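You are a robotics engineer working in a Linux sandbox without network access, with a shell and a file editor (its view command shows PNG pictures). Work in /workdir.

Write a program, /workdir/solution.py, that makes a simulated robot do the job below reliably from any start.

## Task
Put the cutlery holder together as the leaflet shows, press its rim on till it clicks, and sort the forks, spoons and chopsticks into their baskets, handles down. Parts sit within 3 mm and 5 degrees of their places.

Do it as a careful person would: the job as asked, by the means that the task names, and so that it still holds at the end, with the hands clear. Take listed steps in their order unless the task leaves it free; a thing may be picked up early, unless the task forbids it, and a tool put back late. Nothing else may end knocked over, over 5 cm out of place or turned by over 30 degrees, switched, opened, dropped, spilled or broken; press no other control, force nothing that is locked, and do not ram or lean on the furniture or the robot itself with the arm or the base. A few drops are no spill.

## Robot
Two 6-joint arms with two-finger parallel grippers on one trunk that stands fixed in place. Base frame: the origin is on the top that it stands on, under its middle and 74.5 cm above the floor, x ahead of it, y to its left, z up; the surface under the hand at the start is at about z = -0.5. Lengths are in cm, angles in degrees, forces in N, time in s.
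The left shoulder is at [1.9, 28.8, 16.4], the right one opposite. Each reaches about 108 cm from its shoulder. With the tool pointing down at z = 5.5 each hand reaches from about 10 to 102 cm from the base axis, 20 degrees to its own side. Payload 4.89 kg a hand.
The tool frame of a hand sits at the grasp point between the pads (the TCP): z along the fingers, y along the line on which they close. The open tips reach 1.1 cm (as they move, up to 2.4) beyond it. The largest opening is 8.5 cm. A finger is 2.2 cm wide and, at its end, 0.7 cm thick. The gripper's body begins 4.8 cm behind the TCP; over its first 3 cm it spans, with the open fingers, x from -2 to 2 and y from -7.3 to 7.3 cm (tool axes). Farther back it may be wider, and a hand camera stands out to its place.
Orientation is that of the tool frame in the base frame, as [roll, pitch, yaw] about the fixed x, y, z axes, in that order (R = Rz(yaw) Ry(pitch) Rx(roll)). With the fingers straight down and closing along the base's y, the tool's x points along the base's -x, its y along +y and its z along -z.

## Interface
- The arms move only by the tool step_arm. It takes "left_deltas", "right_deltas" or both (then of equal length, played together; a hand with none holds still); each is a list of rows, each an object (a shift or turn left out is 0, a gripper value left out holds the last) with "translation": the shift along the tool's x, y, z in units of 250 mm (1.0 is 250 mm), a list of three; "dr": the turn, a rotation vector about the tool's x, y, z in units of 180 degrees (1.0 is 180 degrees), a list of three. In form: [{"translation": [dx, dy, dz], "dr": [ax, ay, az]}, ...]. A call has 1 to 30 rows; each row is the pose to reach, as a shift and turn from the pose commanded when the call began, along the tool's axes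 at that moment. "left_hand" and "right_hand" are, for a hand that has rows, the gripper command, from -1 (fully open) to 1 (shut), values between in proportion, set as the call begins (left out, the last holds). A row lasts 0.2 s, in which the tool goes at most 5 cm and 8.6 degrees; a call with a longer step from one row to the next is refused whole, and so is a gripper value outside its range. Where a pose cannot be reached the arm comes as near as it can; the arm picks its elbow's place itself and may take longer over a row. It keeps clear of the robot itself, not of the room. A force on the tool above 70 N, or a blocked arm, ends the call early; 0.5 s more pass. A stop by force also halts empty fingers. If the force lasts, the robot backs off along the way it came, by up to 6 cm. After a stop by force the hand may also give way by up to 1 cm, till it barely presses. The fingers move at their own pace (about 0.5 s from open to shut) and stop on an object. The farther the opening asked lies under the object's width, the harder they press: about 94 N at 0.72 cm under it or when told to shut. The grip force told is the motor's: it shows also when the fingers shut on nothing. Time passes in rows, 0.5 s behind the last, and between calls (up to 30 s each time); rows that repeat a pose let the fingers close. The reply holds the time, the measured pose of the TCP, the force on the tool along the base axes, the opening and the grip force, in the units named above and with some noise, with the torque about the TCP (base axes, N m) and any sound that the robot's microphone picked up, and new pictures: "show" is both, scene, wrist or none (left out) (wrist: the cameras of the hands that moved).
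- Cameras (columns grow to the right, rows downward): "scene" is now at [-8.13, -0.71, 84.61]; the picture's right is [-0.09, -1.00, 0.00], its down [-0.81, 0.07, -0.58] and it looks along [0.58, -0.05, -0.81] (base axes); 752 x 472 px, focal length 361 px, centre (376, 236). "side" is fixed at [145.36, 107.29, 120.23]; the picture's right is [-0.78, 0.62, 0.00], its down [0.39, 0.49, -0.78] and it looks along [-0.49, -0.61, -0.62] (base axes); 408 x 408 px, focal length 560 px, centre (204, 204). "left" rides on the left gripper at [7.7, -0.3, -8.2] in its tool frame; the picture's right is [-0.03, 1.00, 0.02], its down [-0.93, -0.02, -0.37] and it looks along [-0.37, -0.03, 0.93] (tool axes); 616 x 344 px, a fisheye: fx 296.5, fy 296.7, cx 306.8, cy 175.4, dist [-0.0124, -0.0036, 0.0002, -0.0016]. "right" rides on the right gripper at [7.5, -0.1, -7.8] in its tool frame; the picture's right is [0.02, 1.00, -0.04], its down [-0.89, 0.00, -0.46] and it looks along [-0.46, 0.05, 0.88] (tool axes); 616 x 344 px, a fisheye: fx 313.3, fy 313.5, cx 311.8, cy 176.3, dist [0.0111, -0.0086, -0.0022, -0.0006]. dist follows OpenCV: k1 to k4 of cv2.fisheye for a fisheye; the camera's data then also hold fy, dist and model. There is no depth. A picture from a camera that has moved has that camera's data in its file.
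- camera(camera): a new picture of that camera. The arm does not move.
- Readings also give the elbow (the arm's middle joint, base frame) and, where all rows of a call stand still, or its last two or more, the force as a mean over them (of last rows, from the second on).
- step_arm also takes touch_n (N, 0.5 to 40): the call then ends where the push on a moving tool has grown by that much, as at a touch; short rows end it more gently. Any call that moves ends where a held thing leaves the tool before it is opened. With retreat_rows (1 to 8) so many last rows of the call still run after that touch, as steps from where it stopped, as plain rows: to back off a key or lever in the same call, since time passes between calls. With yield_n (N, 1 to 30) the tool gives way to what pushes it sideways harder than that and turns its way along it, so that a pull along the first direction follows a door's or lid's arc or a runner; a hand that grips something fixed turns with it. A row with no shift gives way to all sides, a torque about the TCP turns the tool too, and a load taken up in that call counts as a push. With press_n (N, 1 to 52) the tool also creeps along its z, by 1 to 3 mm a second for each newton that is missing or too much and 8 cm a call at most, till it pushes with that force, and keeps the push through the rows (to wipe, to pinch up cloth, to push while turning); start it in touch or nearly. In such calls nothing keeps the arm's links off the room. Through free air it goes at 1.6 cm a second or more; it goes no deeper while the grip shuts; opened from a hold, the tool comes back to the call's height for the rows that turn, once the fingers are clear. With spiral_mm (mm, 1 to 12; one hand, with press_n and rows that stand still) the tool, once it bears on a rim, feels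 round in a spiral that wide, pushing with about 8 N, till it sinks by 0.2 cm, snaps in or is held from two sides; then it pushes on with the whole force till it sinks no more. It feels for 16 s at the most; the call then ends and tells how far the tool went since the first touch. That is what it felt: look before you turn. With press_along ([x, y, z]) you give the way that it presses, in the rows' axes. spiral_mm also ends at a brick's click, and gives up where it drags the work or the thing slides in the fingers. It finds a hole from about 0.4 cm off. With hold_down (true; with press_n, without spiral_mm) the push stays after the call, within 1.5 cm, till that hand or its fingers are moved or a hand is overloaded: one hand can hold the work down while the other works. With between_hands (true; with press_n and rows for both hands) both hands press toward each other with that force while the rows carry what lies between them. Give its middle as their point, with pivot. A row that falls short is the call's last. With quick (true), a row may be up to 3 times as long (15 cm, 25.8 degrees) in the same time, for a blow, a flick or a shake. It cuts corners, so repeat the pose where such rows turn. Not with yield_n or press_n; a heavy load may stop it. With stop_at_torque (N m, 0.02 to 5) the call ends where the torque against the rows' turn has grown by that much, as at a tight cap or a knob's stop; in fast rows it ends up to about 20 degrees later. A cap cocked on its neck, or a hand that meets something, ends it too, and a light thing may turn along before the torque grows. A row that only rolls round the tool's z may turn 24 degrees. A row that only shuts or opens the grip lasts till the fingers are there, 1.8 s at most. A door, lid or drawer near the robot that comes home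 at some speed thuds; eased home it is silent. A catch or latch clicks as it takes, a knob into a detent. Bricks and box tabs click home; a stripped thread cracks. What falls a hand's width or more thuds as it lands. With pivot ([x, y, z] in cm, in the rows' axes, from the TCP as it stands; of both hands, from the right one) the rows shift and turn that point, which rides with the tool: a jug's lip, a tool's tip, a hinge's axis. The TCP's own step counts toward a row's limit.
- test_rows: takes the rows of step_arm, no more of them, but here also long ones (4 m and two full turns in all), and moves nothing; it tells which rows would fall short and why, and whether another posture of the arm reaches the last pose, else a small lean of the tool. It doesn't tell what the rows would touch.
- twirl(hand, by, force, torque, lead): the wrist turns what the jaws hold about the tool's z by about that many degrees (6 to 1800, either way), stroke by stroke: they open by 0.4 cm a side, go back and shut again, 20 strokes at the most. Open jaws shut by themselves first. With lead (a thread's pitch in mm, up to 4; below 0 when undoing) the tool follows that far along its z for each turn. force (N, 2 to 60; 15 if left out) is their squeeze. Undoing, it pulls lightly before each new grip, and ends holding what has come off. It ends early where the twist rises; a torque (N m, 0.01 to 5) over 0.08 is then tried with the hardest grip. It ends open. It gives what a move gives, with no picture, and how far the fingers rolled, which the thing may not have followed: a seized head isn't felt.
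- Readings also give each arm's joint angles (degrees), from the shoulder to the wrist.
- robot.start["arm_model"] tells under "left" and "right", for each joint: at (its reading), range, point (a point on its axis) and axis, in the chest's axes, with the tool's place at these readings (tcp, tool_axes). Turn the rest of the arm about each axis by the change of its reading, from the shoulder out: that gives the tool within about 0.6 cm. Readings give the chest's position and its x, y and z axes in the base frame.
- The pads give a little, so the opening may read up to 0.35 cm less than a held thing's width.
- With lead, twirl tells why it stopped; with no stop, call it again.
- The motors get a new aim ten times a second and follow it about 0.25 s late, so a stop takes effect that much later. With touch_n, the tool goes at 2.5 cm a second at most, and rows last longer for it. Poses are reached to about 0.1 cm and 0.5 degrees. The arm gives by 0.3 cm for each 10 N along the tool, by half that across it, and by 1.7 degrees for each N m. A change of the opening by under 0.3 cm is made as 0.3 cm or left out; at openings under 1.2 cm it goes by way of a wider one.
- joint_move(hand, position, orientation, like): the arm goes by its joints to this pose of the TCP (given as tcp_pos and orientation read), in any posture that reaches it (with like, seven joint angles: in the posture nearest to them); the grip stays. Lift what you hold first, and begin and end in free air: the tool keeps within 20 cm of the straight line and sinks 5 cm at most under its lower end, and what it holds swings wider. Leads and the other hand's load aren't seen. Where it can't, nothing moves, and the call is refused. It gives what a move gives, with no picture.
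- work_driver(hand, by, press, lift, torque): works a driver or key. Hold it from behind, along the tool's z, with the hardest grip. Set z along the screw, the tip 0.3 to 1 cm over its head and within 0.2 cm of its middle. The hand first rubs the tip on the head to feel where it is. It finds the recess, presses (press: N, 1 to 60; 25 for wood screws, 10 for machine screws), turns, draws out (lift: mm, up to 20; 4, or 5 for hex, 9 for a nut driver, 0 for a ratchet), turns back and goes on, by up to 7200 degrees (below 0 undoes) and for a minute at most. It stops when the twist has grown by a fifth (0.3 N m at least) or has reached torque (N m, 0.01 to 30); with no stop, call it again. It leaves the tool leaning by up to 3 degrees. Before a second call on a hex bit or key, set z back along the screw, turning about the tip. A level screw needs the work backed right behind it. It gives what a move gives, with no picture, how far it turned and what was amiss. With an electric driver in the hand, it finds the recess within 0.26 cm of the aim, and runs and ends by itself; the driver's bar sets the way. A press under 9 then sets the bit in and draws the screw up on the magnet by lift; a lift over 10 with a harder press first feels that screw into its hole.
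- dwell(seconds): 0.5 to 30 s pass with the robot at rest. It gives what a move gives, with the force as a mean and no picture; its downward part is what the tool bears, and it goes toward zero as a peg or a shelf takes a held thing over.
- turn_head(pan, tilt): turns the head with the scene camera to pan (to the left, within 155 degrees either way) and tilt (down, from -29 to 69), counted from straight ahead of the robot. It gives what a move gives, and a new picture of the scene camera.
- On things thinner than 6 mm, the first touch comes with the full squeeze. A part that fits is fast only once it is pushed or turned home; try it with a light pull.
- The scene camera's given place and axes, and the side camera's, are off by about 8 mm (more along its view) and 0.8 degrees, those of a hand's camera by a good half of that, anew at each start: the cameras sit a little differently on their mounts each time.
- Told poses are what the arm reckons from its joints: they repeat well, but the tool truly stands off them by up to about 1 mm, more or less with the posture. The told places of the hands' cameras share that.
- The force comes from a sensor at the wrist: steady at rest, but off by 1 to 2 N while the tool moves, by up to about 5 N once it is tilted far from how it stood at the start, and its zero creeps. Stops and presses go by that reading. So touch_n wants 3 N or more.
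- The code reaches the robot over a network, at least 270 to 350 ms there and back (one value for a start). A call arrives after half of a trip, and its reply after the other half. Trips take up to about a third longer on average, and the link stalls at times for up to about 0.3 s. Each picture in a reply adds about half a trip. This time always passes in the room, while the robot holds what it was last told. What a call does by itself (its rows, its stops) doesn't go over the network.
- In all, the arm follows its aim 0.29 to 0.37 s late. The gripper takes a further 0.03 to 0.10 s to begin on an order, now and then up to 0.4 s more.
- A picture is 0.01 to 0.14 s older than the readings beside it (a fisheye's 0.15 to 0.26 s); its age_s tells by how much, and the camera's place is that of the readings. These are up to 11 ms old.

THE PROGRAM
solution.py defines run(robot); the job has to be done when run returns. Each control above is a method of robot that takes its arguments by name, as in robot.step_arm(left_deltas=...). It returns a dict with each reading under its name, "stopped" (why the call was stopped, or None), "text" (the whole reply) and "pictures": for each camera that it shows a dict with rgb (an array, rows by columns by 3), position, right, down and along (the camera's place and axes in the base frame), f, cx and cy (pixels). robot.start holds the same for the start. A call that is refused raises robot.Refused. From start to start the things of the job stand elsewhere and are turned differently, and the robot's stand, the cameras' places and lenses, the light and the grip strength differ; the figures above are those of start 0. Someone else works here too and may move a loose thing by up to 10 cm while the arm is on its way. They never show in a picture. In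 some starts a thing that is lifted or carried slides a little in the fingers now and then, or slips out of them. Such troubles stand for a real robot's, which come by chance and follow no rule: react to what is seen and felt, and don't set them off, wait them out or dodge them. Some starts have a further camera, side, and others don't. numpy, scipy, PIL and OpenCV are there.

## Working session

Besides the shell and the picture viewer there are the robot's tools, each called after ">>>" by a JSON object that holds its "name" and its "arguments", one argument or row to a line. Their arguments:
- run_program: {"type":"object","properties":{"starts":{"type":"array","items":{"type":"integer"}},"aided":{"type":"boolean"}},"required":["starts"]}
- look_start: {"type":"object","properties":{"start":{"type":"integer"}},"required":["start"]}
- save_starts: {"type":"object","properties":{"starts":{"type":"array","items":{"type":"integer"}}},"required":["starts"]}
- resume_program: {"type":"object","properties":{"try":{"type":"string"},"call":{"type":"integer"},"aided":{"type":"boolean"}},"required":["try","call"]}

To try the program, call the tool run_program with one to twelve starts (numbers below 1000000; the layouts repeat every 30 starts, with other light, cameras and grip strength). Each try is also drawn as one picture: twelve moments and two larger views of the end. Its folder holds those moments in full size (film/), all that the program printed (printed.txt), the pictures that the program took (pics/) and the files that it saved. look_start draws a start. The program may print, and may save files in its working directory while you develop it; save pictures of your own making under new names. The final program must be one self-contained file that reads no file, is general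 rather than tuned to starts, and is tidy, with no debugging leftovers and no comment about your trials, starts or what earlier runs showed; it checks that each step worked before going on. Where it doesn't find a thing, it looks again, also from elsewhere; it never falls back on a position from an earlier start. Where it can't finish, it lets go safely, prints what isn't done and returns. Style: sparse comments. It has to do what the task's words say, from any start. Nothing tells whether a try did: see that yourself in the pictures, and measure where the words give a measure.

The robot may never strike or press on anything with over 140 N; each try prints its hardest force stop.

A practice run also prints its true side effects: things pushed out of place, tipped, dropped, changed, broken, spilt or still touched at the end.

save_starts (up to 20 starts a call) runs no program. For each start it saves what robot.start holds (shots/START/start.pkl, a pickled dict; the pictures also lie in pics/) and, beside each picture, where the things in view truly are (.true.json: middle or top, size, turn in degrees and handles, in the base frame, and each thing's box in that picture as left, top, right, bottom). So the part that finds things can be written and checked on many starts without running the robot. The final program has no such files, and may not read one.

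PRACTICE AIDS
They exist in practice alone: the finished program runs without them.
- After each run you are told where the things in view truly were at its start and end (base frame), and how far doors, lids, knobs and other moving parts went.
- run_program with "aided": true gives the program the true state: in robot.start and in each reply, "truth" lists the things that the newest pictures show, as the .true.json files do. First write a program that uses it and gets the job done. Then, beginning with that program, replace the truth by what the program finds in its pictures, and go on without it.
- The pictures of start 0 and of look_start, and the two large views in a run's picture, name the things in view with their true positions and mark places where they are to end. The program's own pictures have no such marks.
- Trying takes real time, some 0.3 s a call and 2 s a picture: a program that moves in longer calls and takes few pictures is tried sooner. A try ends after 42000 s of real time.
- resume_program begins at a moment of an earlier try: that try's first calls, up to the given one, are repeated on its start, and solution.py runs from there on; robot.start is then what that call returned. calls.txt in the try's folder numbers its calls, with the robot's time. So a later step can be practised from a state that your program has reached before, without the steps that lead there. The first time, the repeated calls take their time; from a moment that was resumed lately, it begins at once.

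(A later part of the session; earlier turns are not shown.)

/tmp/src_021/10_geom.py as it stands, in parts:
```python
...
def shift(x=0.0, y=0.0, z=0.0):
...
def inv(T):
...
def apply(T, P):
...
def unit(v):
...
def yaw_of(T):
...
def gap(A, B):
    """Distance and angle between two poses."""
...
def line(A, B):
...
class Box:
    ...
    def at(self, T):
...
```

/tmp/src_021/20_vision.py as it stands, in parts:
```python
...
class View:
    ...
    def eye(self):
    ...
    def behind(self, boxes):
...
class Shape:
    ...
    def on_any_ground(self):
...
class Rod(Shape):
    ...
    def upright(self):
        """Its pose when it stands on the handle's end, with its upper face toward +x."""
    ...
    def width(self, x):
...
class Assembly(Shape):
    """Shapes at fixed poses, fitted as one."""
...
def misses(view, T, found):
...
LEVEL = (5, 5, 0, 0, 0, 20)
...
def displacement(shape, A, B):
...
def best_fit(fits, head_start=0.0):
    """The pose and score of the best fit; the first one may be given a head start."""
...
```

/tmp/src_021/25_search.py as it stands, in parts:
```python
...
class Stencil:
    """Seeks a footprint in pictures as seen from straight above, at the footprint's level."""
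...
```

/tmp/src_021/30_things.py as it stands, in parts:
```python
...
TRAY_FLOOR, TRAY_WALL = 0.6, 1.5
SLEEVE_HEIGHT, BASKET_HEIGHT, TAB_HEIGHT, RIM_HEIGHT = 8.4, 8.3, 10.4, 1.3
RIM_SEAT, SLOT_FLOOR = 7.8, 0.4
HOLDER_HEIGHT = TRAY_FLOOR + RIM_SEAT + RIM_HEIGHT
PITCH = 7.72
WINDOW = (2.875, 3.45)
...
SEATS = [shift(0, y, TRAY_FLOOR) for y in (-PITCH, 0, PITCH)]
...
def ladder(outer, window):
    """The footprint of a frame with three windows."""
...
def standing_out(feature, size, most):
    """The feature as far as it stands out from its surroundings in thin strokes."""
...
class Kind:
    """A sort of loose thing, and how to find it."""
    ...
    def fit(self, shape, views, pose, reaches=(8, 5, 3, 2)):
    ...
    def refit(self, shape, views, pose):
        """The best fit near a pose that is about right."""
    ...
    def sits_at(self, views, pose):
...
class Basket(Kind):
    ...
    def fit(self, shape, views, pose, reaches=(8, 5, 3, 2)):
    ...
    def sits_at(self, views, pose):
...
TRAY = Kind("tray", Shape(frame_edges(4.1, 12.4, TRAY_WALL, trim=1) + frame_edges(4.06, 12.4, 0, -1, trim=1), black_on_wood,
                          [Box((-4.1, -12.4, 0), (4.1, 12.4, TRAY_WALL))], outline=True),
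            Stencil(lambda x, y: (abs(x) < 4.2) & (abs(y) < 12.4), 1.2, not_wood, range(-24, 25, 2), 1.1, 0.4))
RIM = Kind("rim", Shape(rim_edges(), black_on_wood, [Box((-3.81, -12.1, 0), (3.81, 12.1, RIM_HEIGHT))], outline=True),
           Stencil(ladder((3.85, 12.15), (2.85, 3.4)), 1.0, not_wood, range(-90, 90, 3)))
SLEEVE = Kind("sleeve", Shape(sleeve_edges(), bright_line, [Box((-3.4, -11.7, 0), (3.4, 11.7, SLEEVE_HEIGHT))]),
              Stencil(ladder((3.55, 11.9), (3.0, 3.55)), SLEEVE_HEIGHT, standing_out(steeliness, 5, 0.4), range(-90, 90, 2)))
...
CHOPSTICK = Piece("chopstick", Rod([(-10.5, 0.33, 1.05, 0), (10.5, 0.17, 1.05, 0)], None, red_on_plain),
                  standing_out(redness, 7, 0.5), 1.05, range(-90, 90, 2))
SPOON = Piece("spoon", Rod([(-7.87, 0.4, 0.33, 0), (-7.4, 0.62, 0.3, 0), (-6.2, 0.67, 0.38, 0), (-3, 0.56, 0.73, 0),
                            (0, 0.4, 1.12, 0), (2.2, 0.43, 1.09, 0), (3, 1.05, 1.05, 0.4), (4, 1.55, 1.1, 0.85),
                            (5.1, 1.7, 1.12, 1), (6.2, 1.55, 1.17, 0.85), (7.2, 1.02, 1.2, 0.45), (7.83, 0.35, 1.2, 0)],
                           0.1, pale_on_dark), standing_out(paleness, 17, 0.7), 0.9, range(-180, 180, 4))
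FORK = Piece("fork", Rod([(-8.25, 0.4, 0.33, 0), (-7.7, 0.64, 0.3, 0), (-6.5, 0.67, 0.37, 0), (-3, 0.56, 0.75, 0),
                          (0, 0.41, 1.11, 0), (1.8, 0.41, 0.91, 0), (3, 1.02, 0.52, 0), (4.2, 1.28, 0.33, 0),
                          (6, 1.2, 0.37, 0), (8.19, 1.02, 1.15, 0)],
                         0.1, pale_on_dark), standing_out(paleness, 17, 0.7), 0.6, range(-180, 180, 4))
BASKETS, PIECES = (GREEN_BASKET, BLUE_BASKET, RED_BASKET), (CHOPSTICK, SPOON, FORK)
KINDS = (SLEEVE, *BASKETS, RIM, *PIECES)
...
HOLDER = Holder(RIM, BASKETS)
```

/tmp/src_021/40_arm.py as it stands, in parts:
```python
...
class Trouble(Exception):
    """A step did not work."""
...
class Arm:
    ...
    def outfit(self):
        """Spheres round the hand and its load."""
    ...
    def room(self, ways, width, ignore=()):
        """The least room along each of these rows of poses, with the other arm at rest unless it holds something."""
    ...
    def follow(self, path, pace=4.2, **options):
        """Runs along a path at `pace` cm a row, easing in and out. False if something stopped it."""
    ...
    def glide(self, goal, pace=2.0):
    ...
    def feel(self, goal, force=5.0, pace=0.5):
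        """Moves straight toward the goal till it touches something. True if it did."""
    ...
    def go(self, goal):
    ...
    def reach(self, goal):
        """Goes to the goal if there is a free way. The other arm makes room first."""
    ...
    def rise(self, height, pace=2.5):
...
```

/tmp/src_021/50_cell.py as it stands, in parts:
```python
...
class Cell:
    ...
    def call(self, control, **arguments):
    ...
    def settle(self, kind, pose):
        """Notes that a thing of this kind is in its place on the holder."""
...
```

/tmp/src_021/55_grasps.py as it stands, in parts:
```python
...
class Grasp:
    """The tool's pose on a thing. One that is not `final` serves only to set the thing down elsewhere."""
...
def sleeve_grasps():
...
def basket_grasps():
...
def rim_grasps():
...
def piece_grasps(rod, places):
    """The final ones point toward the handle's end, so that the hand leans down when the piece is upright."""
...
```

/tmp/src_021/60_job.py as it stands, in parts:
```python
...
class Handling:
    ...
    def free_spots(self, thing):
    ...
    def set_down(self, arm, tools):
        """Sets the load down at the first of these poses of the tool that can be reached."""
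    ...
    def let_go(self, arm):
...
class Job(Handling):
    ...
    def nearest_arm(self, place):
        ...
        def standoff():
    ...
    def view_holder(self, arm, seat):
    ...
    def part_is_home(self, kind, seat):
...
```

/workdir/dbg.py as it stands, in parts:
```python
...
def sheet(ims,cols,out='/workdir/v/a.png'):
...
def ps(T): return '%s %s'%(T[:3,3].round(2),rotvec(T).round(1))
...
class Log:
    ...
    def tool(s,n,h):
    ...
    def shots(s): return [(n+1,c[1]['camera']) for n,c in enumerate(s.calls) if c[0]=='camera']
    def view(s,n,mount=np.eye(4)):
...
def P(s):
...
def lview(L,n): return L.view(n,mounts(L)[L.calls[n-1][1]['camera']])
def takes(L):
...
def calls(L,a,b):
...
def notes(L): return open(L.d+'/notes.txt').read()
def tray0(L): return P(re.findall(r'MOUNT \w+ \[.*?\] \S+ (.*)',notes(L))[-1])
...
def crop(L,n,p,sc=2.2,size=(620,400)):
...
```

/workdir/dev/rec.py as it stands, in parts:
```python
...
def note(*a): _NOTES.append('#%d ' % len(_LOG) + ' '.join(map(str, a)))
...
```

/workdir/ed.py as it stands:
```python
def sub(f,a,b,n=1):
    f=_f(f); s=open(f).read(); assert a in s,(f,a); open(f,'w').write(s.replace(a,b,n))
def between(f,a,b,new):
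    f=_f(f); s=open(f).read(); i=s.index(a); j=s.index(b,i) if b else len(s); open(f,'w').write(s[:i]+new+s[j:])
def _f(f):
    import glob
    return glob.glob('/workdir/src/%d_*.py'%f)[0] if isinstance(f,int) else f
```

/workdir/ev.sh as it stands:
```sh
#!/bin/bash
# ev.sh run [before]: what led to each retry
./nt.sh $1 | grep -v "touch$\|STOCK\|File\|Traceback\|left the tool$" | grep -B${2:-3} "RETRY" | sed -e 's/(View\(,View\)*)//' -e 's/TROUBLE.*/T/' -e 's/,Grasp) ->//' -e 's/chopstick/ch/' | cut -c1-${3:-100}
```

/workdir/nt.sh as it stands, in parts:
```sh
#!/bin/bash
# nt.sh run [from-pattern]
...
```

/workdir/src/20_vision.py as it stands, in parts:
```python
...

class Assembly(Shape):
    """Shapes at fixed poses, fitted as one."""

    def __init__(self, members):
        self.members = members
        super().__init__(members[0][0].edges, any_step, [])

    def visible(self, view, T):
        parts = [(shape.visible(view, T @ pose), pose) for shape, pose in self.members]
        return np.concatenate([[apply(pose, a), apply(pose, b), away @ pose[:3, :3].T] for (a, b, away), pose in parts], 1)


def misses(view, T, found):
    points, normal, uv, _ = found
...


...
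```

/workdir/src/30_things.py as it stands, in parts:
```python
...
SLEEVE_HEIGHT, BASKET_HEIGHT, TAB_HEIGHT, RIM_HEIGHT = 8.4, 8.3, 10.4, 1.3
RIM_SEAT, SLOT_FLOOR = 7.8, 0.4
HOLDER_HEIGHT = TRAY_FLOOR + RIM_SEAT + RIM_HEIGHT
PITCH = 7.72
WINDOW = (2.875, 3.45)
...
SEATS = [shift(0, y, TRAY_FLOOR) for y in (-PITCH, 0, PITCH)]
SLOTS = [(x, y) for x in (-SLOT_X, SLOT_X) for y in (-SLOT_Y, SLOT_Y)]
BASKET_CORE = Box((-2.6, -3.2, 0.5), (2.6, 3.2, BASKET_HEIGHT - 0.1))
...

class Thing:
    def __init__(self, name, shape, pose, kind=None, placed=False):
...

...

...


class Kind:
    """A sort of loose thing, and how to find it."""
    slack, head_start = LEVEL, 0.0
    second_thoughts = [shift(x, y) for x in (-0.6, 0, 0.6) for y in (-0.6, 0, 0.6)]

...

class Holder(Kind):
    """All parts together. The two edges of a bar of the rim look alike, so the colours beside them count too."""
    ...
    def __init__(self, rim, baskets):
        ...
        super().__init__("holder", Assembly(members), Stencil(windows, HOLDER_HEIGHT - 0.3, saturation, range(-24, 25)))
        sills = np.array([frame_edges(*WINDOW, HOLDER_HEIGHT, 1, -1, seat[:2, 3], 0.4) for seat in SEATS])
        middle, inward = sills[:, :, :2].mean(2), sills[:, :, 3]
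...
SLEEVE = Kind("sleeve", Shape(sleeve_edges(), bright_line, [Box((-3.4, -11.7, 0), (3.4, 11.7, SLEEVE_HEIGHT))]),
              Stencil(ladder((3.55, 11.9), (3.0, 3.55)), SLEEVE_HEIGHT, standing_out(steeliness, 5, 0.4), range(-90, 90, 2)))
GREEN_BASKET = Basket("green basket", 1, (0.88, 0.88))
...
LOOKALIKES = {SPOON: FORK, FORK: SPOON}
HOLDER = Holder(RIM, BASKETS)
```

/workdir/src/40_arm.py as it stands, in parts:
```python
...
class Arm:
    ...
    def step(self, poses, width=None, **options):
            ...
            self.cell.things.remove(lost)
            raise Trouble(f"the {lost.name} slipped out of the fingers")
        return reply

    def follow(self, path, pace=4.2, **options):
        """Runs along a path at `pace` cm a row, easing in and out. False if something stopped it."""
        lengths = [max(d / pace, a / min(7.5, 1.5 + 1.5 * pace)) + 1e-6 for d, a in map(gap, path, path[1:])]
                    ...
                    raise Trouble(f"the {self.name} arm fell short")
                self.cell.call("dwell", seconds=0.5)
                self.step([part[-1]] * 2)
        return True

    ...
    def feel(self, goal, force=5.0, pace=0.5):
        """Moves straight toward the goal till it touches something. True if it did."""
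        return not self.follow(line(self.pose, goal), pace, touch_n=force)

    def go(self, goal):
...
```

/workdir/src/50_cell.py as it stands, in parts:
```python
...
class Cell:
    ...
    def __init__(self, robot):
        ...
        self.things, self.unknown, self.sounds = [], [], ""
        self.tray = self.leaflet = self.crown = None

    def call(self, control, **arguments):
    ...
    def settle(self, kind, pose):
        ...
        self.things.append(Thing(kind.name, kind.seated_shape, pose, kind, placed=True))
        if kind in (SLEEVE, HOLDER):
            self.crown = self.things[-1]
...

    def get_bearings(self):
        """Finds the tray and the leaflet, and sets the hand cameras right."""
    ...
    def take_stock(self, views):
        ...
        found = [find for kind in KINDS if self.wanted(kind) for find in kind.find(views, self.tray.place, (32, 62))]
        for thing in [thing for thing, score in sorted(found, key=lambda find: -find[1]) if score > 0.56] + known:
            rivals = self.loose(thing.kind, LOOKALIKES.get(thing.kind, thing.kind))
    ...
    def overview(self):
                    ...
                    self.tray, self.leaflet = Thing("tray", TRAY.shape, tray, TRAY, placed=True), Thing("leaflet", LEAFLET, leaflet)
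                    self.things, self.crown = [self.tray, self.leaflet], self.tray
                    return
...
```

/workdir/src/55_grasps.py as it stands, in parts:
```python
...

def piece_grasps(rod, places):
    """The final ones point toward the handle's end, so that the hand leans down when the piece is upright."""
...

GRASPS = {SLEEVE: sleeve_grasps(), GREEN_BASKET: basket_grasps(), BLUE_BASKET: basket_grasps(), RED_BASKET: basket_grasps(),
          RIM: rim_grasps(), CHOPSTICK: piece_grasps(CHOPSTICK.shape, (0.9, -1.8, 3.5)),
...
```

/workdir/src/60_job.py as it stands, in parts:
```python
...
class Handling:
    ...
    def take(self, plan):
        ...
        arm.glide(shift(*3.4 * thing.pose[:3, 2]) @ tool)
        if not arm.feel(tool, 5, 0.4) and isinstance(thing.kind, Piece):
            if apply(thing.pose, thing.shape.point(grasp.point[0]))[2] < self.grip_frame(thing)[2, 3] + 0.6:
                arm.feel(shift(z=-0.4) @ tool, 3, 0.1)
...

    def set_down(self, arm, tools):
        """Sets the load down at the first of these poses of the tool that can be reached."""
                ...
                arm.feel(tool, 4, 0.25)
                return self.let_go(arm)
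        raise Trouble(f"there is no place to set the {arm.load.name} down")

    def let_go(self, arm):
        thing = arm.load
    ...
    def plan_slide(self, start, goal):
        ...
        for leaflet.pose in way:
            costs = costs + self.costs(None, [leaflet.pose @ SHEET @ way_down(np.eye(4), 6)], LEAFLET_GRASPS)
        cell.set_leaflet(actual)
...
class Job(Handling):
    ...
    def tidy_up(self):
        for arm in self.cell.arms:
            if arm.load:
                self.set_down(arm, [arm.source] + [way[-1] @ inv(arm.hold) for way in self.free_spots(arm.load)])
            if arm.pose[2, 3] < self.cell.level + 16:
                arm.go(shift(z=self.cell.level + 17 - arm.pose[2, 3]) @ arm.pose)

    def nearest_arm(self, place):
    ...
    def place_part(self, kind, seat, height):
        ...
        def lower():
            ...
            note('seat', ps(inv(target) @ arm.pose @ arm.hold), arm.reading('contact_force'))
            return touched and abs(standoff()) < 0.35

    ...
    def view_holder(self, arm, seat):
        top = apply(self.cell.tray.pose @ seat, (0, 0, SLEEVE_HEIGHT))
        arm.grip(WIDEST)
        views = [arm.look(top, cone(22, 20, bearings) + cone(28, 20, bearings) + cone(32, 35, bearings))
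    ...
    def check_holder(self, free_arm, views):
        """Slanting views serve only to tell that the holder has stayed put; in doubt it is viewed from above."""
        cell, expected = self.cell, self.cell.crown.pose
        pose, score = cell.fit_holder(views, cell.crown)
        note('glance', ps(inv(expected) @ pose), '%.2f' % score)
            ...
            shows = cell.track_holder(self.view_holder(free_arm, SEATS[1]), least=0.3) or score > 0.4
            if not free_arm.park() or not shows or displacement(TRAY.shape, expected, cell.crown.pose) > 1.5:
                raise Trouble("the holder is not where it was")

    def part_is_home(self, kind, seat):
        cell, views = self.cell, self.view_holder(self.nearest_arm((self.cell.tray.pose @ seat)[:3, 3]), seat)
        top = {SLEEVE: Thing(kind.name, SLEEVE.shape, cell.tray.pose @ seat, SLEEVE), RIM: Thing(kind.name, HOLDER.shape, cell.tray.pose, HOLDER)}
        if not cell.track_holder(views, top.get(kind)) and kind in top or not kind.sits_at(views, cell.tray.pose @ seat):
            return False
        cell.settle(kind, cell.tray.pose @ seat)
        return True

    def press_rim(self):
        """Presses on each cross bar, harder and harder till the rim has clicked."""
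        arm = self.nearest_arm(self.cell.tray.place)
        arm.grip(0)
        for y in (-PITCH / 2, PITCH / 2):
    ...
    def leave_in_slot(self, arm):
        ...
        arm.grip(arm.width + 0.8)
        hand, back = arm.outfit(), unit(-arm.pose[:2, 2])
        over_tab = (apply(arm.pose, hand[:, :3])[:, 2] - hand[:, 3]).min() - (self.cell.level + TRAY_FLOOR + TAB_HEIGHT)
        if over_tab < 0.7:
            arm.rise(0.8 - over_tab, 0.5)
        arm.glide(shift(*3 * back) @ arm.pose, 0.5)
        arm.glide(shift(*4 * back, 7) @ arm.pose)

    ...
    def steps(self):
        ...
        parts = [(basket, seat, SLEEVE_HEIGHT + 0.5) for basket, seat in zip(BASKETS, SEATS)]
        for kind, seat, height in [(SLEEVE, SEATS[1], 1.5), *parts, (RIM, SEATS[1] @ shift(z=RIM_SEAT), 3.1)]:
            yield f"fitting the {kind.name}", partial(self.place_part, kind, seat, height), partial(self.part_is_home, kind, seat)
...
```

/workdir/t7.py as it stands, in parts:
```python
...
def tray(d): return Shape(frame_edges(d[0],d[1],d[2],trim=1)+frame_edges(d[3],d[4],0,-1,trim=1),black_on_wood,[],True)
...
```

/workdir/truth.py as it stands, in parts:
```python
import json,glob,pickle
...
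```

```bash
cd /workdir && cat > /tmp/e.py <<'EOF'
from ed import *
between(20,'class Assembly(Shape):','def misses(','''class Assembly(Shape):
    """Shapes at fixed poses, fitted as one."""

    def __init__(self, members):
        self.members = members
        super().__init__(members[0][0].edges, None, [])

    def match(self, view, T, reach):
        found = [(pose, *shape.match(view, T @ pose, reach)) for shape, pose in self.members]
        return [np.concatenate(column) for column in zip(*[(apply(pose, points), *rest) for pose, points, *rest in found])]


''')
between(30,'class Holder(Kind):','        sills = np.array','''class Stage(Kind):
    """The holder as far as it is built: its uppermost frame and the baskets in it."""
    head_start = 0.06
    second_thoughts = [shift(x, y) for x in (-0.9, 0, 0.9) for y in (-0.9, 0, 0.9)]

    def __init__(self, frame, height, baskets, stencil):
        members = [(frame, shift(z=height))] + [(basket.seated_shape, seat) for basket, seat in zip(baskets, SEATS)]
        super().__init__("holder", Assembly(members), stencil)


class Holder(Stage):
    """All parts together. The two edges of a bar of the rim look alike, so the colours beside them count too."""

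    def __init__(self, rim, baskets):
        def windows(x, y):
            return (abs(x) < WINDOW[0]) & (np.minimum(abs(y), abs(abs(y) - PITCH)) < WINDOW[1])

        super().__init__(rim, TRAY_FLOOR + RIM_SEAT, baskets, Stencil(windows, HOLDER_HEIGHT - 0.3, saturation, range(-24, 25)))
''')
sub(30,'''class Thing:''','''def sleeve_stencil(level, yaws):
    return Stencil(ladder((3.55, 11.9), (3.0, 3.55)), level + SLEEVE_HEIGHT, standing_out(steeliness, 5, 0.4), yaws)


class Thing:''')
sub(30,'''              Stencil(ladder((3.55, 11.9), (3.0, 3.55)), SLEEVE_HEIGHT, standing_out(steeliness, 5, 0.4), range(-90, 90, 2)))''','''              sleeve_stencil(0, range(-90, 90, 2)))''')
sub(30,'''HOLDER = Holder(RIM, BASKETS)
''','''STAGES = {kind: Stage(SLEEVE.shape, TRAY_FLOOR, BASKETS[:count], sleeve_stencil(TRAY_FLOOR, range(-24, 25, 2)))
          for count, kind in enumerate((SLEEVE, *BASKETS))}
STAGES[RIM] = Holder(RIM.seated_shape, BASKETS)
''')
sub(50,'''        self.tray = self.leaflet = self.crown = None
''','''        self.tray, self.leaflet, self.stage = None, None, TRAY
''')
between(50,'        if kind in (SLEEVE, HOLDER):','    def get_bearings','''        self.stage = STAGES.get(kind, self.stage)

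    @property
    def screens(self):
        return [] if self.stage is TRAY else [Box((-3.3, -11.7, 0), (3.3, 11.7, SLEEVE_HEIGHT), self.tray.pose)]

    def fit_holder(self, views, stage, seek=False):
        pieces = [(thing.shape, thing.pose) for thing in self.things if thing.placed and thing.kind in PIECES]
        pieces += [(arm.load.shape, arm.pose @ arm.hold) for arm in self.arms if arm.load]
        views = [view.behind([box.at(pose) for shape, pose in pieces for box in shape.boxes]) for view in views]
        fits = [stage.refit(stage.shape, views, self.tray.pose)]
        if seek and fits[0][1] < 0.6:
            guesses = stage.stencil.guesses(views, self.tray.place, (12, 12), 6)
            fits += [stage.refit(stage.shape, views, guess) for guess, _ in guesses]
        return best_fit(fits, 0.1)

    def track_holder(self, views, stage=None, least=0.0):
        """Follows the holder as it looks at this stage, or else seeks it as it is known. False if it does not show."""
        pose, score = self.fit_holder(views, stage or self.stage, seek=stage is None)
        moved = displacement(TRAY.shape, self.tray.pose, pose)
        note('holder', ps(inv(self.tray.pose) @ pose), '%.2f' % score)
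        if score < (0.48 if moved < 0.4 else 0.6):
            return False
        if moved > least:
            motion = pose @ inv(self.tray.pose)
            for thing in self.things:
                if thing.placed:
                    thing.pose = motion @ thing.pose
        return True

''')
sub(50,'self.things, self.crown = [self.tray, self.leaflet], self.tray','self.things = [self.tray, self.leaflet]')
sub(60,'''        cell, expected = self.cell, self.cell.crown.pose
        pose, score = cell.fit_holder(views, cell.crown)''','''        cell, expected = self.cell, self.cell.tray.pose
        pose, score = cell.fit_holder(views, cell.stage)''')
sub(60,'expected, cell.crown.pose','expected, cell.tray.pose')
EOF
python /tmp/e.py 2>&1 || PYTHONPATH=/workdir python /tmp/e.py
cat > t5.py <<'EOF'
from dbg import *
import builtins; builtins.note=lambda *a:None
K={k.name:k for k in KINDS}; SEAT={SLEEVE:SEATS[1],RIM:SEATS[1]@shift(z=RIM_SEAT),**dict(zip(BASKETS,SEATS))}
BA=Assembly([(b.seated_shape,s) for b,s in zip(BASKETS,SEATS)]); BA.edges=RIM.shape.edges
def f(T): return '(%.2f %.2f %.1f)'%(*T[:2,3],yaw_of(T))
for d in sys.argv[1:]:
    L=Log(d); H=tray0(L); s=''
    for n,name,sc in re.findall(r'#(\d+) sits ([a-z ]+) (\S+)',notes(L)):
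        n=int(n); k=K[name]; V=[lview(L,j) for j in [j for j,h in L.shots() if j<=n][-2:]]; st=STAGES[k]
        T,score=st.refit(st.shape,V,H); s+=' %s%s%.2f'%(name[0],f(inv(H)@T),score)
        if k is RIM:
            B,sb=Kind.fit(st,BA,V,T,(5,3,2)); R,sr=Kind.fit(st,RIM.seated_shape,V,T@SEAT[RIM],(5,3,2)); R=R@inv(SEAT[RIM])
            s+=' [%s %.2f %.2f]'%(f(inv(B)@R),sb,sr)
        if score>.6: H=T
    print(d[-3:],s,flush=True)
EOF
export OMP_NUM_THREADS=1; ls -d runs/020* runs/021* | xargs -n 6 -P 2 timeout 500 python t5.py | sort | sed -e 's/0\././g' -e 's/-\.0\([ )]\)/0\1/g'
```

```text
120  s(-.00 -.01 -.5).84 g(-.05 .01 .0).85 b(-.01 -.01 .2).72 r(.02 .00 -.2).67 r(-.01 -.00 .2).77 [(.03 -.02 .3) .64 .70]
121  s(-.08 .07 0).87 g(-.00 .03 -.2).78 b(.05 -.03 .0).72 r(-.00 -.01 .2).64 r(-.03 .05 -.1).82 [(.08 -.04 .3) .76 .76]
122  s(-.00 .00 .3).83 g(.03 .12 .3).74 b(.01 -.03 0).70 r(.04 .03 .4).71 r(-.06 -.13 -.6).79 [(-.06 -.01 -.2) .70 .72]
123  s(.01 -.03 .0).76 g(-.01 .05 .2).77 b(.01 .10 0).72 r(-.04 -.03 -.5).71 r(-.00 .02 .1).81 [(-.06 -.02 -.4) .73 .80]
124  s(.04 .01 -.2).86 g(-.02 .04 -.2).76 b(-.03 .03 .1).55 b(-.03 .00 .1).76 r(.02 -.02 -.3).61 r(.02 .13 -.2).72 [(.06 -.02 .4) .61 .62]
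125  s(-.00 -.09 .1).87 g(.05 -.03 -.2).81 b(.03 .03 .1).76 r(-.05 .03 .1).75 r(-.01 -.02 -.3).80 [(-.04 .05 -.4) .62 .77]
127  s(.01 -.01 .2).84 g(-.02 .03 -.1).62 g(.03 -.03 .0).77 b(-.04 .06 .0).79 r(.06 -.01 0).71 r(-.02 .01 .0).83 [(.07 .07 -.1) .81 .79]
128  s(.04 -.07 -.2).83 g(-.02 -.04 -.1).61 g(.02 .01 .0).58 g(.02 .01 .0).59 g(.02 .03 .0).60
129  s(-.02 .05 -.1).83 g(.04 -.03 -.2).73 b(-.02 -.01 .1).78 r(.00 -.41 .5).56 r(-.05 -.42 .5).69 r(-.00 .00 -.1).82 [(.01 .08 .1) .66 .75]
130  s(.08 -.39 -2.1).84 g(.02 -.05 .0).80 b(-.02 .01 .1).66 r(.04 .04 -.2).63 r(-.04 .02 .1).80 [(-.03 .00 .2) .55 .76]
131  s(-.34 -.03 -.4).83 g(-.05 -.05 .3).84 b(-.00 .02 0).81 r(.06 .03 -.1).78 r(-.01 .01 0).85 [(-.00 .04 -.5) .79 .77]
132  s(.03 -.07 .2).80 g(-.01 -.01 -.1).79 b(.03 .02 .0).77 r(.03 -.06 -.3).68 r(-.02 .06 .2).84 [(.01 .02 .2) .73 .74]
133  s(-.26 .25 .1).81 g(-.03 -.01 .1).78 b(.00 .05 .2).63 r(-.08 .00 -.6).64 r(.02 .01 .5).60 [(.14 .18 1.0) .73 .28] r(.06 -.03 .6).82 [(.01 -.02 .1) .71 .73]
134  s(-.06 -.00 .1).87 g(-.02 -.03 .1).79 b(-.03 .00 .1).74 r(.08 .06 .1).71 r(-.04 -.55 .1).69 [(-.03 -.51 -.2) .73 .60]
135  s(-.02 .09 -.2).84 g(-.07 .03 .1).74 b(.04 -.03 -.1).75 r(-.01 -.01 .0).76 r(.01 -.05 .3).82 [(.09 -.06 .0) .82 .72]
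136  s(.05 -.21 -.2).81 g(.05 .02 .2).76 b(-.04 -.02 0).72 r(.03 .00 .0).70 r(-.00 .02 0).84 [(-.01 .05 .0) .69 .79]
137  s(-.08 .08 -.1).88 g(.04 .01 -.3).84 b(-.03 -.03 .4).73 r(.04 .01 -.1).60 r(-.06 -.04 -.4).84 [(-.01 -.06 .8) .74 .81]
138  s(.01 .00 .4).88 g(-.06 -.01 .4).81 b(.02 .04 -.1).79 r(.03 -.00 .2).74 r(-.00 -.03 -.2).81 [(.01 .03 -.6) .77 .72]
139  s(-.00 .01 .2).86 g(.04 -.01 0).85 b(-.01 .03 .1).83 r(.02 .01 .1).74 r(-.01 .04 -.1).86 [(.03 .06 .2) .80 .74]
140  s(.06 .09 .3).86 g(.04 -.03 -.1).59 g(-.01 -.09 -.2).76 b(.01 .01 -.1).79 r(.02 .02 .2).75 r(-.00 .03 -.2).84 [(.10 .02 -.3) .84 .77]
141  s(.03 .01 -.3).83 g(-.06 -.05 .0).77 b(.02 -.02 -.1).60 b(.08 .04 0).73 r(-.08 -.06 -.4).74 r(.05 -.03 -.1).87 [(-.03 -.02 0) .82 .79]
142  s(-.09 .05 .0).88 g(-.01 .09 -.1).78 b(.01 -.03 .1).76 r(.03 .01 -.1).54 r(.05 -.01 -.1).52 r(.03 .00 0).54 r(.05 .00 0).52
143  s(.07 -.01 .4).85 g(-.05 -.07 .2).70 b(-.06 -.01 0).50 b(-.02 -.01 -.1).72 r(-.01 .07 .1).51 r(-.06 -.03 -.4).51 r(-.04 -.04 -.4).51 r(-.05 -.02 -.4).50
144  s(-.01 -.03 -.3).87 g(.00 -.02 -.1).84 b(-.00 .03 .1).76 r(-.01 .03 .1).74 r(.02 -.05 -.1).82 [(.12 -.04 -.5) .77 .70]
```

```bash
cd /workdir && cat > t6.py <<'EOF'
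from dbg import *
R={}
for d in sorted(glob.glob('runs/02[01]*')):
    t=open(d+'/notes.txt').read().split('\n'); name=None
    for l in t:
        m=re.match(r'#\d+ load ([a-z ]+) \[',l)
        if m: name=m[1].split()[-1]
        m=re.match(r'#\d+ seat (\[.*?\]\[.*?\])',l)
        if m: R.setdefault(name,[]).append(round(P(m[1])[2,3],2))
for k,v in R.items(): print(k,np.sort(v))
EOF
python t6.py
```

```text
sleeve [-0.09 -0.06 -0.03  0.    0.01  0.03  0.03  0.04  0.05  0.05  0.05  0.07  0.08  0.08  0.09  0.09  0.09  0.1   0.1   0.11  0.11  0.11  0.11  0.17  0.44  0.45  0.47  0.51
  0.52  0.56  0.63  0.63  0.69  0.81  0.82  0.98  1.09]
basket [-0.19 -0.19 -0.18 -0.15 -0.15 -0.14 -0.13 -0.13 -0.13 -0.12 -0.12 -0.12 -0.12 -0.12 -0.11 -0.11 -0.1  -0.1  -0.1  -0.1  -0.1  -0.1  -0.09 -0.09 -0.09 -0.09 -0.08 -0.08
 -0.08 -0.08 -0.08 -0.08 -0.08 -0.07 -0.07 -0.07 -0.07 -0.06 -0.06 -0.06 -0.06 -0.06 -0.05 -0.05 -0.05 -0.04 -0.04 -0.03 -0.03 -0.03 -0.03 -0.03 -0.02 -0.02 -0.02 -0.01
 -0.01 -0.01 -0.01 -0.    0.01  0.01  0.01  0.03  0.03  0.06  0.08  0.23  6.1   6.21  6.23  6.23  6.31  6.32  6.33  6.43  6.43  7.69]
rim [-0.15 -0.08 -0.06 -0.01  0.    0.02  0.03  0.07  0.07  0.08  0.1   0.1   0.1   0.1   0.11  0.12  0.12  0.13  0.14  0.14  0.29  0.48  0.48]
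```

```bash
cd /workdir && cat > /tmp/e.py <<'EOF'
from ed import *
between(30,'class Stage(Kind):','class Holder(Stage):','''class Stage(Kind):
    """The holder as far as it is built: the baskets in it and its uppermost frame."""
    head_start = 0.06
    second_thoughts = [shift(x, y) for x in (-0.9, 0, 0.9) for y in (-0.9, 0, 0.9)]

    def __init__(self, baskets, frames=(), stencil=None):
        members = [*frames, *((basket.seated_shape, seat) for basket, seat in zip(baskets, SEATS))]
        super().__init__("holder", Assembly(members), stencil)


''')
sub(30,'''    """All parts together. The two edges of a bar of the rim look alike, so the colours beside them count too."""
''','''    """All parts together. The two edges of a bar of the rim look alike, so the colours beside them count too."""
    convincing = 0.6
''')
sub(30,'''    slack, head_start = LEVEL, 0.0
''','''    slack, head_start, convincing = LEVEL, 0.0, 0.56
''')
sub(30,'''        super().__init__(rim, TRAY_FLOOR + RIM_SEAT, baskets, Stencil(windows, HOLDER_HEIGHT - 0.3, saturation, range(-24, 25)))''',
'''        super().__init__(baskets, [(rim.seated_shape, RIM_SEAT)], Stencil(windows, HOLDER_HEIGHT - 0.3, saturation, range(-24, 25)))''')
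sub(30,'def __init__(self, rim, baskets):','def __init__(self, baskets, rim):')
sub(30,'''RIM_SEAT, SLOT_FLOOR = 7.8, 0.4
HOLDER_HEIGHT = TRAY_FLOOR + RIM_SEAT + RIM_HEIGHT
''','''HOLDER_HEIGHT, SLOT_FLOOR = 9.7, 0.4
''')
sub(30,'''SLOTS = [(x''','''RIM_SEAT = shift(z=HOLDER_HEIGHT - RIM_HEIGHT)
SLOTS = [(x''')
between(30,'STAGES = {',None,'''BASKET_ROW = Stage(BASKETS)
STAGES = {kind: Stage(BASKETS[:count], [(SLEEVE.shape, SEATS[1])], sleeve_stencil(TRAY_FLOOR, range(-24, 25, 2)))
          for count, kind in enumerate((SLEEVE, *BASKETS))}
STAGES[RIM] = Holder(BASKETS, RIM)
''')
sub(20,'''        super().__init__(members[0][0].edges, None, [])
''','''        super().__init__(np.concatenate([apply(pose, shape.edges[:, :2]) for shape, pose in members]), None, [])
''')
sub(50,'(0.48 if moved < 0.4 else 0.6)','(0.48 if moved < 0.4 else (stage or self.stage).convincing)')
sub(50,'if score > 0.56] + known','if score > thing.kind.convincing] + known')
sub(60,'return touched and abs(standoff()) < 0.35','return touched and -0.4 < standoff() < 0.25')
between(60,'    def part_is_home(','    def press_rim','''    def part_is_home(self, kind, seat):
        cell, views = self.cell, self.view_holder(self.nearest_arm((self.cell.tray.pose @ seat)[:3, 3]), seat)
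        if kind is RIM:
            cell.track_holder(views, BASKET_ROW, least=0.3)
            if gap(cell.fit_holder(views, STAGES[RIM])[0], cell.tray.pose)[0] > 0.33:
                return False
        if not cell.track_holder(views, STAGES[kind]) or not kind.sits_at(views, cell.tray.pose @ seat):
            return False
        cell.settle(kind, cell.tray.pose @ seat)
        return True

''')
sub(60,'(RIM, SEATS[1] @ shift(z=RIM_SEAT), 3.1)','(RIM, RIM_SEAT, 3.1)')
sub(60,'''        top = apply(self.cell.tray.pose @ seat, (0, 0, SLEEVE_HEIGHT))
''','''        top = apply(self.cell.tray.pose, (0, seat[1, 3] / 2, HOLDER_HEIGHT))
''')
EOF
PYTHONPATH=/workdir python /tmp/e.py
cat > t5.py <<'EOF'
from dbg import *
import builtins; builtins.note=lambda *a:None
def f(T): return '(%.2f %.2f %.1f)'%(*T[:2,3],yaw_of(T))
K={k.name:k for k in KINDS}
for d in sys.argv[1:]:
    L=Log(d); H=tray0(L); s=''
    for n,name,sc in re.findall(r'#(\d+) sits ([a-z ]+) (\S+)',notes(L)):
        n=int(n); k=K[name]; V=[lview(L,j) for j in [j for j,h in L.shots() if j<=n][-2:]]; st=STAGES[k]
        T,score=st.refit(st.shape,V,H)
        if k is RIM:
            for e in (np.eye(4),shift(0,.6),shift(.5,0)):
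                B,sb=BASKET_ROW.refit(BASKET_ROW.shape,V,H@e); s+=' %s %.2f'%(f(inv(B)@T),sb)
            s+=' |'
        if score>.6: H=T
    print(d[-3:],s,flush=True)
EOF
export OMP_NUM_THREADS=1; ls -d runs/020* runs/021* | xargs -n 6 -P 2 timeout 500 python t5.py | sort | sed -e 's/0\././g' -e 's/-\.0\([ )]\)/0\1/g'
```

```text
120  (.01 -.01 .1) .65 (.01 -.01 .1) .65 (.01 -.01 .1) .65 |
121  (.04 -.03 .2) .75 (.04 -.03 .2) .75 (.04 -.03 .2) .75 |
122  (-.02 -.01 -.1) .70 (-.02 -.01 -.1) .70 (-.02 -.01 -.1) .70 |
123  (-.04 -.01 -.3) .73 (-.04 -.01 -.3) .73 (-.04 -.01 -.3) .73 |
124  (.02 .00 .1) .61 (.02 -.01 .1) .62 (.02 -.01 .1) .62 |
125  (-.02 .03 -.2) .62 (-.02 .03 -.2) .62 (-.02 .03 -.2) .62 |
127  (.03 .04 0) .82 (.03 .04 0) .82 (.03 .04 0) .82 |
128 
129  (.01 .06 .1) .66 (.01 -.53 .0) .61 (.01 .06 .0) .66 |
130  (-.02 .00 .1) .54 (-.02 .00 .1) .54 (-.02 .00 .1) .54 |
131  (-.00 .03 -.2) .80 (-.00 .03 -.2) .80 (-.00 .03 -.2) .80 |
132  (.00 .02 .1) .72 (.00 .02 .1) .72 (.00 .02 .1) .72 |
133  (-.02 .00 -.1) .72 (-.02 .00 -.1) .72 (-.02 .00 -.1) .72 | (.00 -.01 .0) .71 (.00 -.01 .0) .71 (.00 -.01 .0) .71 |
134  (-.03 -.53 -.1) .74 (-.03 -.53 -.1) .73 (-.03 -.53 -.1) .74 |
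135  (.03 -.04 .0) .82 (.03 -.04 .0) .82 (.03 -.04 .0) .82 |
136  (-.00 .04 .0) .69 (-.00 .04 .0) .69 (-.00 .04 .0) .69 |
137  (-.01 -.04 .3) .74 (-.01 -.04 .3) .74 (-.01 -.04 .3) .74 |
138  (.01 .02 -.3) .78 (.01 .02 -.3) .78 (.01 .02 -.3) .78 |
139  (.01 .04 .1) .80 (.01 .04 .1) .80 (.01 .04 .1) .80 |
140  (.03 .01 0) .84 (.03 .01 0) .84 (.03 .01 0) .84 |
141  (-.01 -.01 0) .82 (-.01 -.01 0) .82 (-.01 -.01 0) .82 |
142 
143 
144  (.02 -.02 -.1) .77 (.02 -.02 -.1) .77 (.02 -.02 -.1) .77 |
```

```bash
cd /workdir && ./ev.sh 021_start139 7 140 | tail -42 | head -30
```

```text
#279 shut right 0.53
#280 take (right,ch[39.69 42.88 0.61][0.1 0.1 -84.6]
#284 set_down (right,([53.46 2.15 2.51][-122.3 119.7 12.9]))
#284 PLAN ch right tilt 45 open 2.6 cost 4.3
#287 confirm (ch[53.5 3.39 -0.42][-0.5 -0.4 -89.6],) -> True
#290 confirm (ch[53.39 3.27 -0.18][0.1 0.3 -89.2],) -> True
#294 shut right 0.0
#296 RETRY the fingers missed the ch
--
#324 shut right 0.56
#325 take (right,ch[57.2 11.9 -0.2][-0.1 -0.1 -89.5]
#329 load ch [0.06 0.03 -0.04][0.1 0.6 -0.1] 0.78 1 0
#331 glance [0.05 -0.1 0. ][0. 0. -0.1] 0.84
#332 TEXT heard: thud
#333 in [-0.01 -0.06 7.92] [1.4 0.3 3.4] 0.4
#338 load ch [1.33 0.04 1.77][-0.1 -23.8 -0.1] 0.39 1 0
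#338 RETRY the ch is not in the hand as it was
#339 TEXT stops so far: 1, the hardest at 91 N / (right hand): the force on the tool passed its limit at 91 N (the readings are from after t
#339 set_down (right,([57.2 12.72 2.97][-101.2 100.3 41.9],[52.88 10.57 2.94][127.5 75.4 -53.2],[53.29 10.47 2.94][99.4 101.6 -41.5],[53.69 
#339 RETRY the right arm met something
#340 TEXT stops so far: 2, the hardest at 91 N / (right hand): the force on the tool passed its limit at 83 N (the readings are from after t
#340 set_down (right,([57.2 12.72 2.97][-101.2 100.3 41.9],[52.88 10.57 2.94][127.5 75.4 -53.2],[53.29 10.47 2.94][99.4 101.6 -41.5],[53.69 
#340 RETRY the right arm met something
#341 TEXT stops so far: 3, the hardest at 91 N / (right hand): the force on the tool passed its limit at 78 N (the readings are from after t
#341 set_down (right,([57.2 12.72 2.97][-101.2 100.3 41.9],[52.88 10.57 2.94][127.5 75.4 -53.2],[53.29 10.47 2.94][99.4 101.6 -41.5],[53.69 
#341 RETRY the right arm met something
```

```bash
cd /workdir && cat > t6.py <<'EOF'
from dbg import *
L=Log('021_start139'); calls(L,329,339)
ns=[n for n,h in L.shots() if 334<=n<=338]; print(ns)
T=L.tool(338,'right')
sheet([crop(L,n,T[:3,3]-[4,0,5],1.3,(620,440)) for n in ns],2)
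EOF
python t6.py
```

```text
329 l 15  [19.38, 24.47, 67.35] [-0.1, 0.4, 0.3] 8.48  
330 r 3  [53.48, 5.4, 22.31] [0.6, -0.3, 1.5] 0.56  
331 cam right
332 r 7  [45.03, 5.11, 22.25] [3.3, -0.4, 2.5] 0.4  thud
333 r 17 {'ouch_n': np.int64(4)} [44.96, 5.12, 21.79] [1.4, 0.3, 3.4] 0.4 row 5  
334 r 3  [44.95, 5.22, 22.23] [0.7, 0.2, 1.6] 0.4  
335 r 7  [53.45, 5.3, 22.32] [-0.1, -0.6, 1.7] 0.4  
336 l 15  [42.59, 10.88, 31.01] [-1.3, 0.0, -0.5] 8.48  
337 cam left
338 l 15  [19.35, 24.46, 67.39] [0.4, 0.5, 0.3] 8.48  
339 r 23  [58.07, 12.71, 17.22] [-2.0, 0.1, 0.3] 0.49 row 22 
[337]
```

View /workdir/v/a.png

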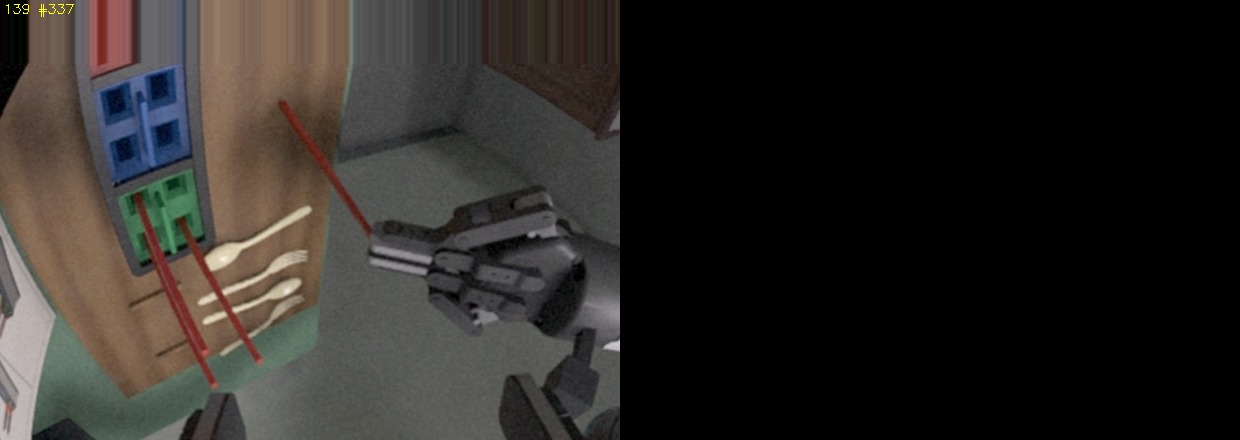

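```bash
cd /workdir && cat > t6.py <<'EOF'
from dbg import *
R={}
for d in sorted(glob.glob('runs/02[01]*')):
    L=Log(d)
    for n,h,name,p,hold in takes(L):
        k=max(j for j in range(n) if L.calls[j][1].get(h+'_hand')==1.0); w0=L.calls[k][2][h+'_width']; ws=[]
        for c in L.calls[k+1:]:
            if h+'_hand' in c[1]: break
            if h+'_width' in c[2]: ws.append(c[2][h+'_width']-w0)
        ws=np.array(ws); R.setdefault(name.split()[-1],[]).append((round(ws[abs(ws).argmax()],2),d[-3:],n))
for k,v in R.items():
    a=np.array([x[0] for x in v]); print(k,len(a),dict(zip(*map(np.ndarray.tolist,np.unique(a[abs(a)<.05],return_counts=True)))),' '.join('%.2f@%s#%d'%x for x in v if abs(x[0])>=.05))
EOF
python t6.py
```

```text
sleeve 24 {0.0: 24} 
basket 73 {0.0: 70} -0.40@142#136 -0.40@143#110 -0.40@143#164
rim 21 {0.0: 21} 
chopstick 109 {0.0: 104} -0.53@121#235 -0.52@124#254 -0.55@133#225 -0.16@139#325 -0.51@141#328
spoon 103 {-0.04: 4, -0.03: 2, 0.0: 92} -1.00@121#453 0.07@129#378 -0.07@135#388 -0.07@135#415 -0.08@138#322
fork 105 {-0.04: 1, -0.03: 1, 0.0: 99} -0.93@121#637 -0.88@121#680 -0.08@129#548 -0.88@138#494
```

```bash
cd /workdir && cat > /tmp/e.py <<'EOF'
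from ed import *
sub(40,'''            raise Trouble(f"the {lost.name} slipped out of the fingers")
''','''            raise Trouble(f"the {lost.name} slipped out of the fingers")
        if self.load and abs(self.width - self.held_width) > 0.05:
            self.held_width = self.width
            raise Trouble(f"the {self.load.name} slid in the fingers")
''')
sub(40,'''        return not self.follow(line(self.pose, goal), pace, touch_n=force)
''','''        self.cell.call("dwell", seconds=0.5)
        return not self.follow(line(self.pose, goal), pace, touch_n=force)
''')
sub(60,'''        if not arm.feel(tool, 5, 0.4) and isinstance(thing.kind, Piece):
''','''        touched = arm.feel(tool, 5, 0.4) and (gap(arm.pose, tool)[0] < 0.4 or arm.feel(tool, 5, 0.2))
        if not touched and thing.kind in PIECES:
''')
between(60,'    def set_down(','    def let_go','''    def set_down(self, arm, tools, height=4):
        """Lowers the load from this height to the first of these poses of the tool that can be reached."""
        for tool in tools:
            above = shift(z=height) @ tool
            if arm.room([line(above, shift(z=1) @ tool)], arm.width, ["mat"])[0] > -0.2:
                if sum(gap(arm.pose, above)) < 2 or arm.reach(above):
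                    arm.feel(tool, 4, 0.25)
                    return self.let_go(arm)
        raise Trouble(f"there is no place to set the {arm.load.name} down")

''')
sub(60,'''            if arm.load:
                self.set_down(arm, [arm.source] + [way[-1] @ inv(arm.hold) for way in self.free_spots(arm.load)])
''','''            if arm.load:
                overhang = 12 if arm.load.kind in PIECES else 0  # a piece may have slid or swung down
                arm.go(shift(z=overhang) @ arm.pose)
                self.set_down(arm, [arm.source] + [way[-1] @ inv(arm.hold) for way in self.free_spots(arm.load)], 4 + 1.7 * overhang)
''')
sub(60,'''                return self.let_go(arm)
            arm.rise(height''','''                arm.load.shape = kind.shape.on_any_ground()
                return self.let_go(arm)
            arm.rise(height''')
between(60,'        hand, back = arm.outfit()','        if over_tab < 0.7','''        fingers, back = arm.outfit()[arm.outfit()[:, 2] > -2], unit(-arm.pose[:2, 2])
        over_tab = (apply(arm.pose, fingers[:, :3])[:, 2] - fingers[:, 3]).min() - (self.cell.level + TRAY_FLOOR + TAB_HEIGHT)
''')
sub(60,'''        arm.glide(shift(*3 * back) @ arm.pose, 0.5)
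        arm.glide(shift(*4 * back, 7) @ arm.pose)''','''        arm.glide(shift(*4.5 * back) @ arm.pose, 0.5)
        arm.glide(shift(*2.5 * back, 7) @ arm.pose)''')
between(55,'def piece_grasps','GRASPS = {','''def piece_grasps(rod, places, last_resorts):
    """The final ones point toward the handle's end, so that the hand leans down when the piece is upright."""
    grasps = []
    for cost, x in enumerate(places):
        for opening, extra in ((2.6, cost), (1.7, cost + 1.5)):
            for yaw, ahead in ((180, 1), (0, -1)):
                for tilt in (-55, -45, -35, -25, -12, 0, 12, 25, 35, 45):
                    final = tilt * ahead >= 25 and x - rod.spine[0, 0] > 8.5
                    grasps.append(Grasp((x, 0, 0.15), yaw, tilt, rod.width(x), opening, extra + abs(tilt) / 40, final))
    return grasps + [Grasp((x, 0, 0.15), yaw, tilt, rod.width(x + np.linspace(-1, 1, 5)).max(), opening, 5 + abs(tilt) / 40, False)
                     for x, opening in last_resorts for yaw in (0, 180) for tilt in (-55, -30, 0, 30)]


''')
between(55,'GRASPS = {','LEAFLET_GRASPS','''GRASPS = {SLEEVE: sleeve_grasps(), RIM: rim_grasps(), **{basket: basket_grasps() for basket in BASKETS},
          CHOPSTICK: piece_grasps(CHOPSTICK.shape, (0.9, -1.8, 3.5), [(x, 1.2) for x in (-10.4, -6.5, 0, 6.5, 10)]),
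          SPOON: piece_grasps(SPOON.shape, (0.9, -3.5), [(-7.4, 2.0), (0.6, 1.4), (5.5, 4.2)]),
          FORK: piece_grasps(FORK.shape, (0.6, -3.5), [(-7.7, 2.0), (0.6, 1.4), (4.8, 3.4)])}
''')
EOF
PYTHONPATH=/workdir python /tmp/e.py; ./ev.sh 021_start133 5 130 | sed -n 1,40p; grep -h STOCK runs/021_start133/notes.txt | tail -1
```

```text
#155 holder [-0.09 -0.01 0. ][0. 0. -0.5] 0.80
#155 sits red basket 0.81
#155 PLAN rim left tilt 0 open 3.0 cost 0.2
#158 confirm (rim[44.02 13.54 0.24][0. 0. -0.2],) -> True
#161 confirm (rim[43.98 13.53 0.24][0. 0. -0.3],) T
#161 RETRY the rim is not where it was
--
#218 confirm (ch[48.23 -19.89 0.25][0.4 0.4 -84.5],) -> True
#221 confirm (ch[48.21 -19.91 0.3 ][0.6 0.7 -84.3],) -> True
#224 shut right 0.55
#225 take (right,ch[48.21 -19.91 0.3 ][0.6 0.7 -84.3]
#226 LOST ch 0.0 [52.96 -18.21 7.78][-57.3 -126.3 -52.2]
#226 RETRY the ch slipped out of the fingers
--
#289 glance [-0.02 -0. 0. ][0. 0. 0.1] 0.80
#292 in [-0.08 0.05 0. ] [-1.3 -5.8 2.4] 0.55
#299 holder [-0.14 -0.06 0. ][0. 0. -0.5] 0.80
#299 filled 0.50
#299 stands ch [53.92 11.28 0.24][0. 0. -1.4] [-1.45 -5.92]
#299 RETRY there is no room to work
#301 holder [-0.11 -0.07 0. ][0. 0. -0.2] 0.78
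#301 filled -0.12
#314 holder [-0.03 -0.04 0. ][0. 0. -0.5] 0.84
#314 RETRY there is no room to work
#316 holder [-0.07 -0.05 0. ][0. 0. -0.5] 0.85
#316 filled -0.11
#330 holder [-0.05 -0.02 0. ][0. 0. -0.5] 0.82
#330 RETRY there is no room to work
#332 holder [-0.04 -0.06 0. ][0. 0. -0.6] 0.83
#332 filled -0.14
#347 holder [-0.01 -0.02 0. ][0. 0. -0.4] 0.79
#347 RETRY there is no room to work
#349 holder [-0.03 -0.02 0. ][0. 0. -0.6] 0.84
#349 filled -0.14
#364 holder [-0.04 -0.07 0. ][0. 0. -0.5] 0.81
#364 RETRY there is no room to work
#364 STOCK sp(62,-12,0.0) sp(64,-25,0.0) fo(64,-20,0.0) sp(64,31,-0.0) sp(66,43,0.1) ch(53,-20,0.3) fo(65,36,0.1) ch(51,-19,0.2) fo(63,55,-0.2) fo(64,-31,-0.0)
```

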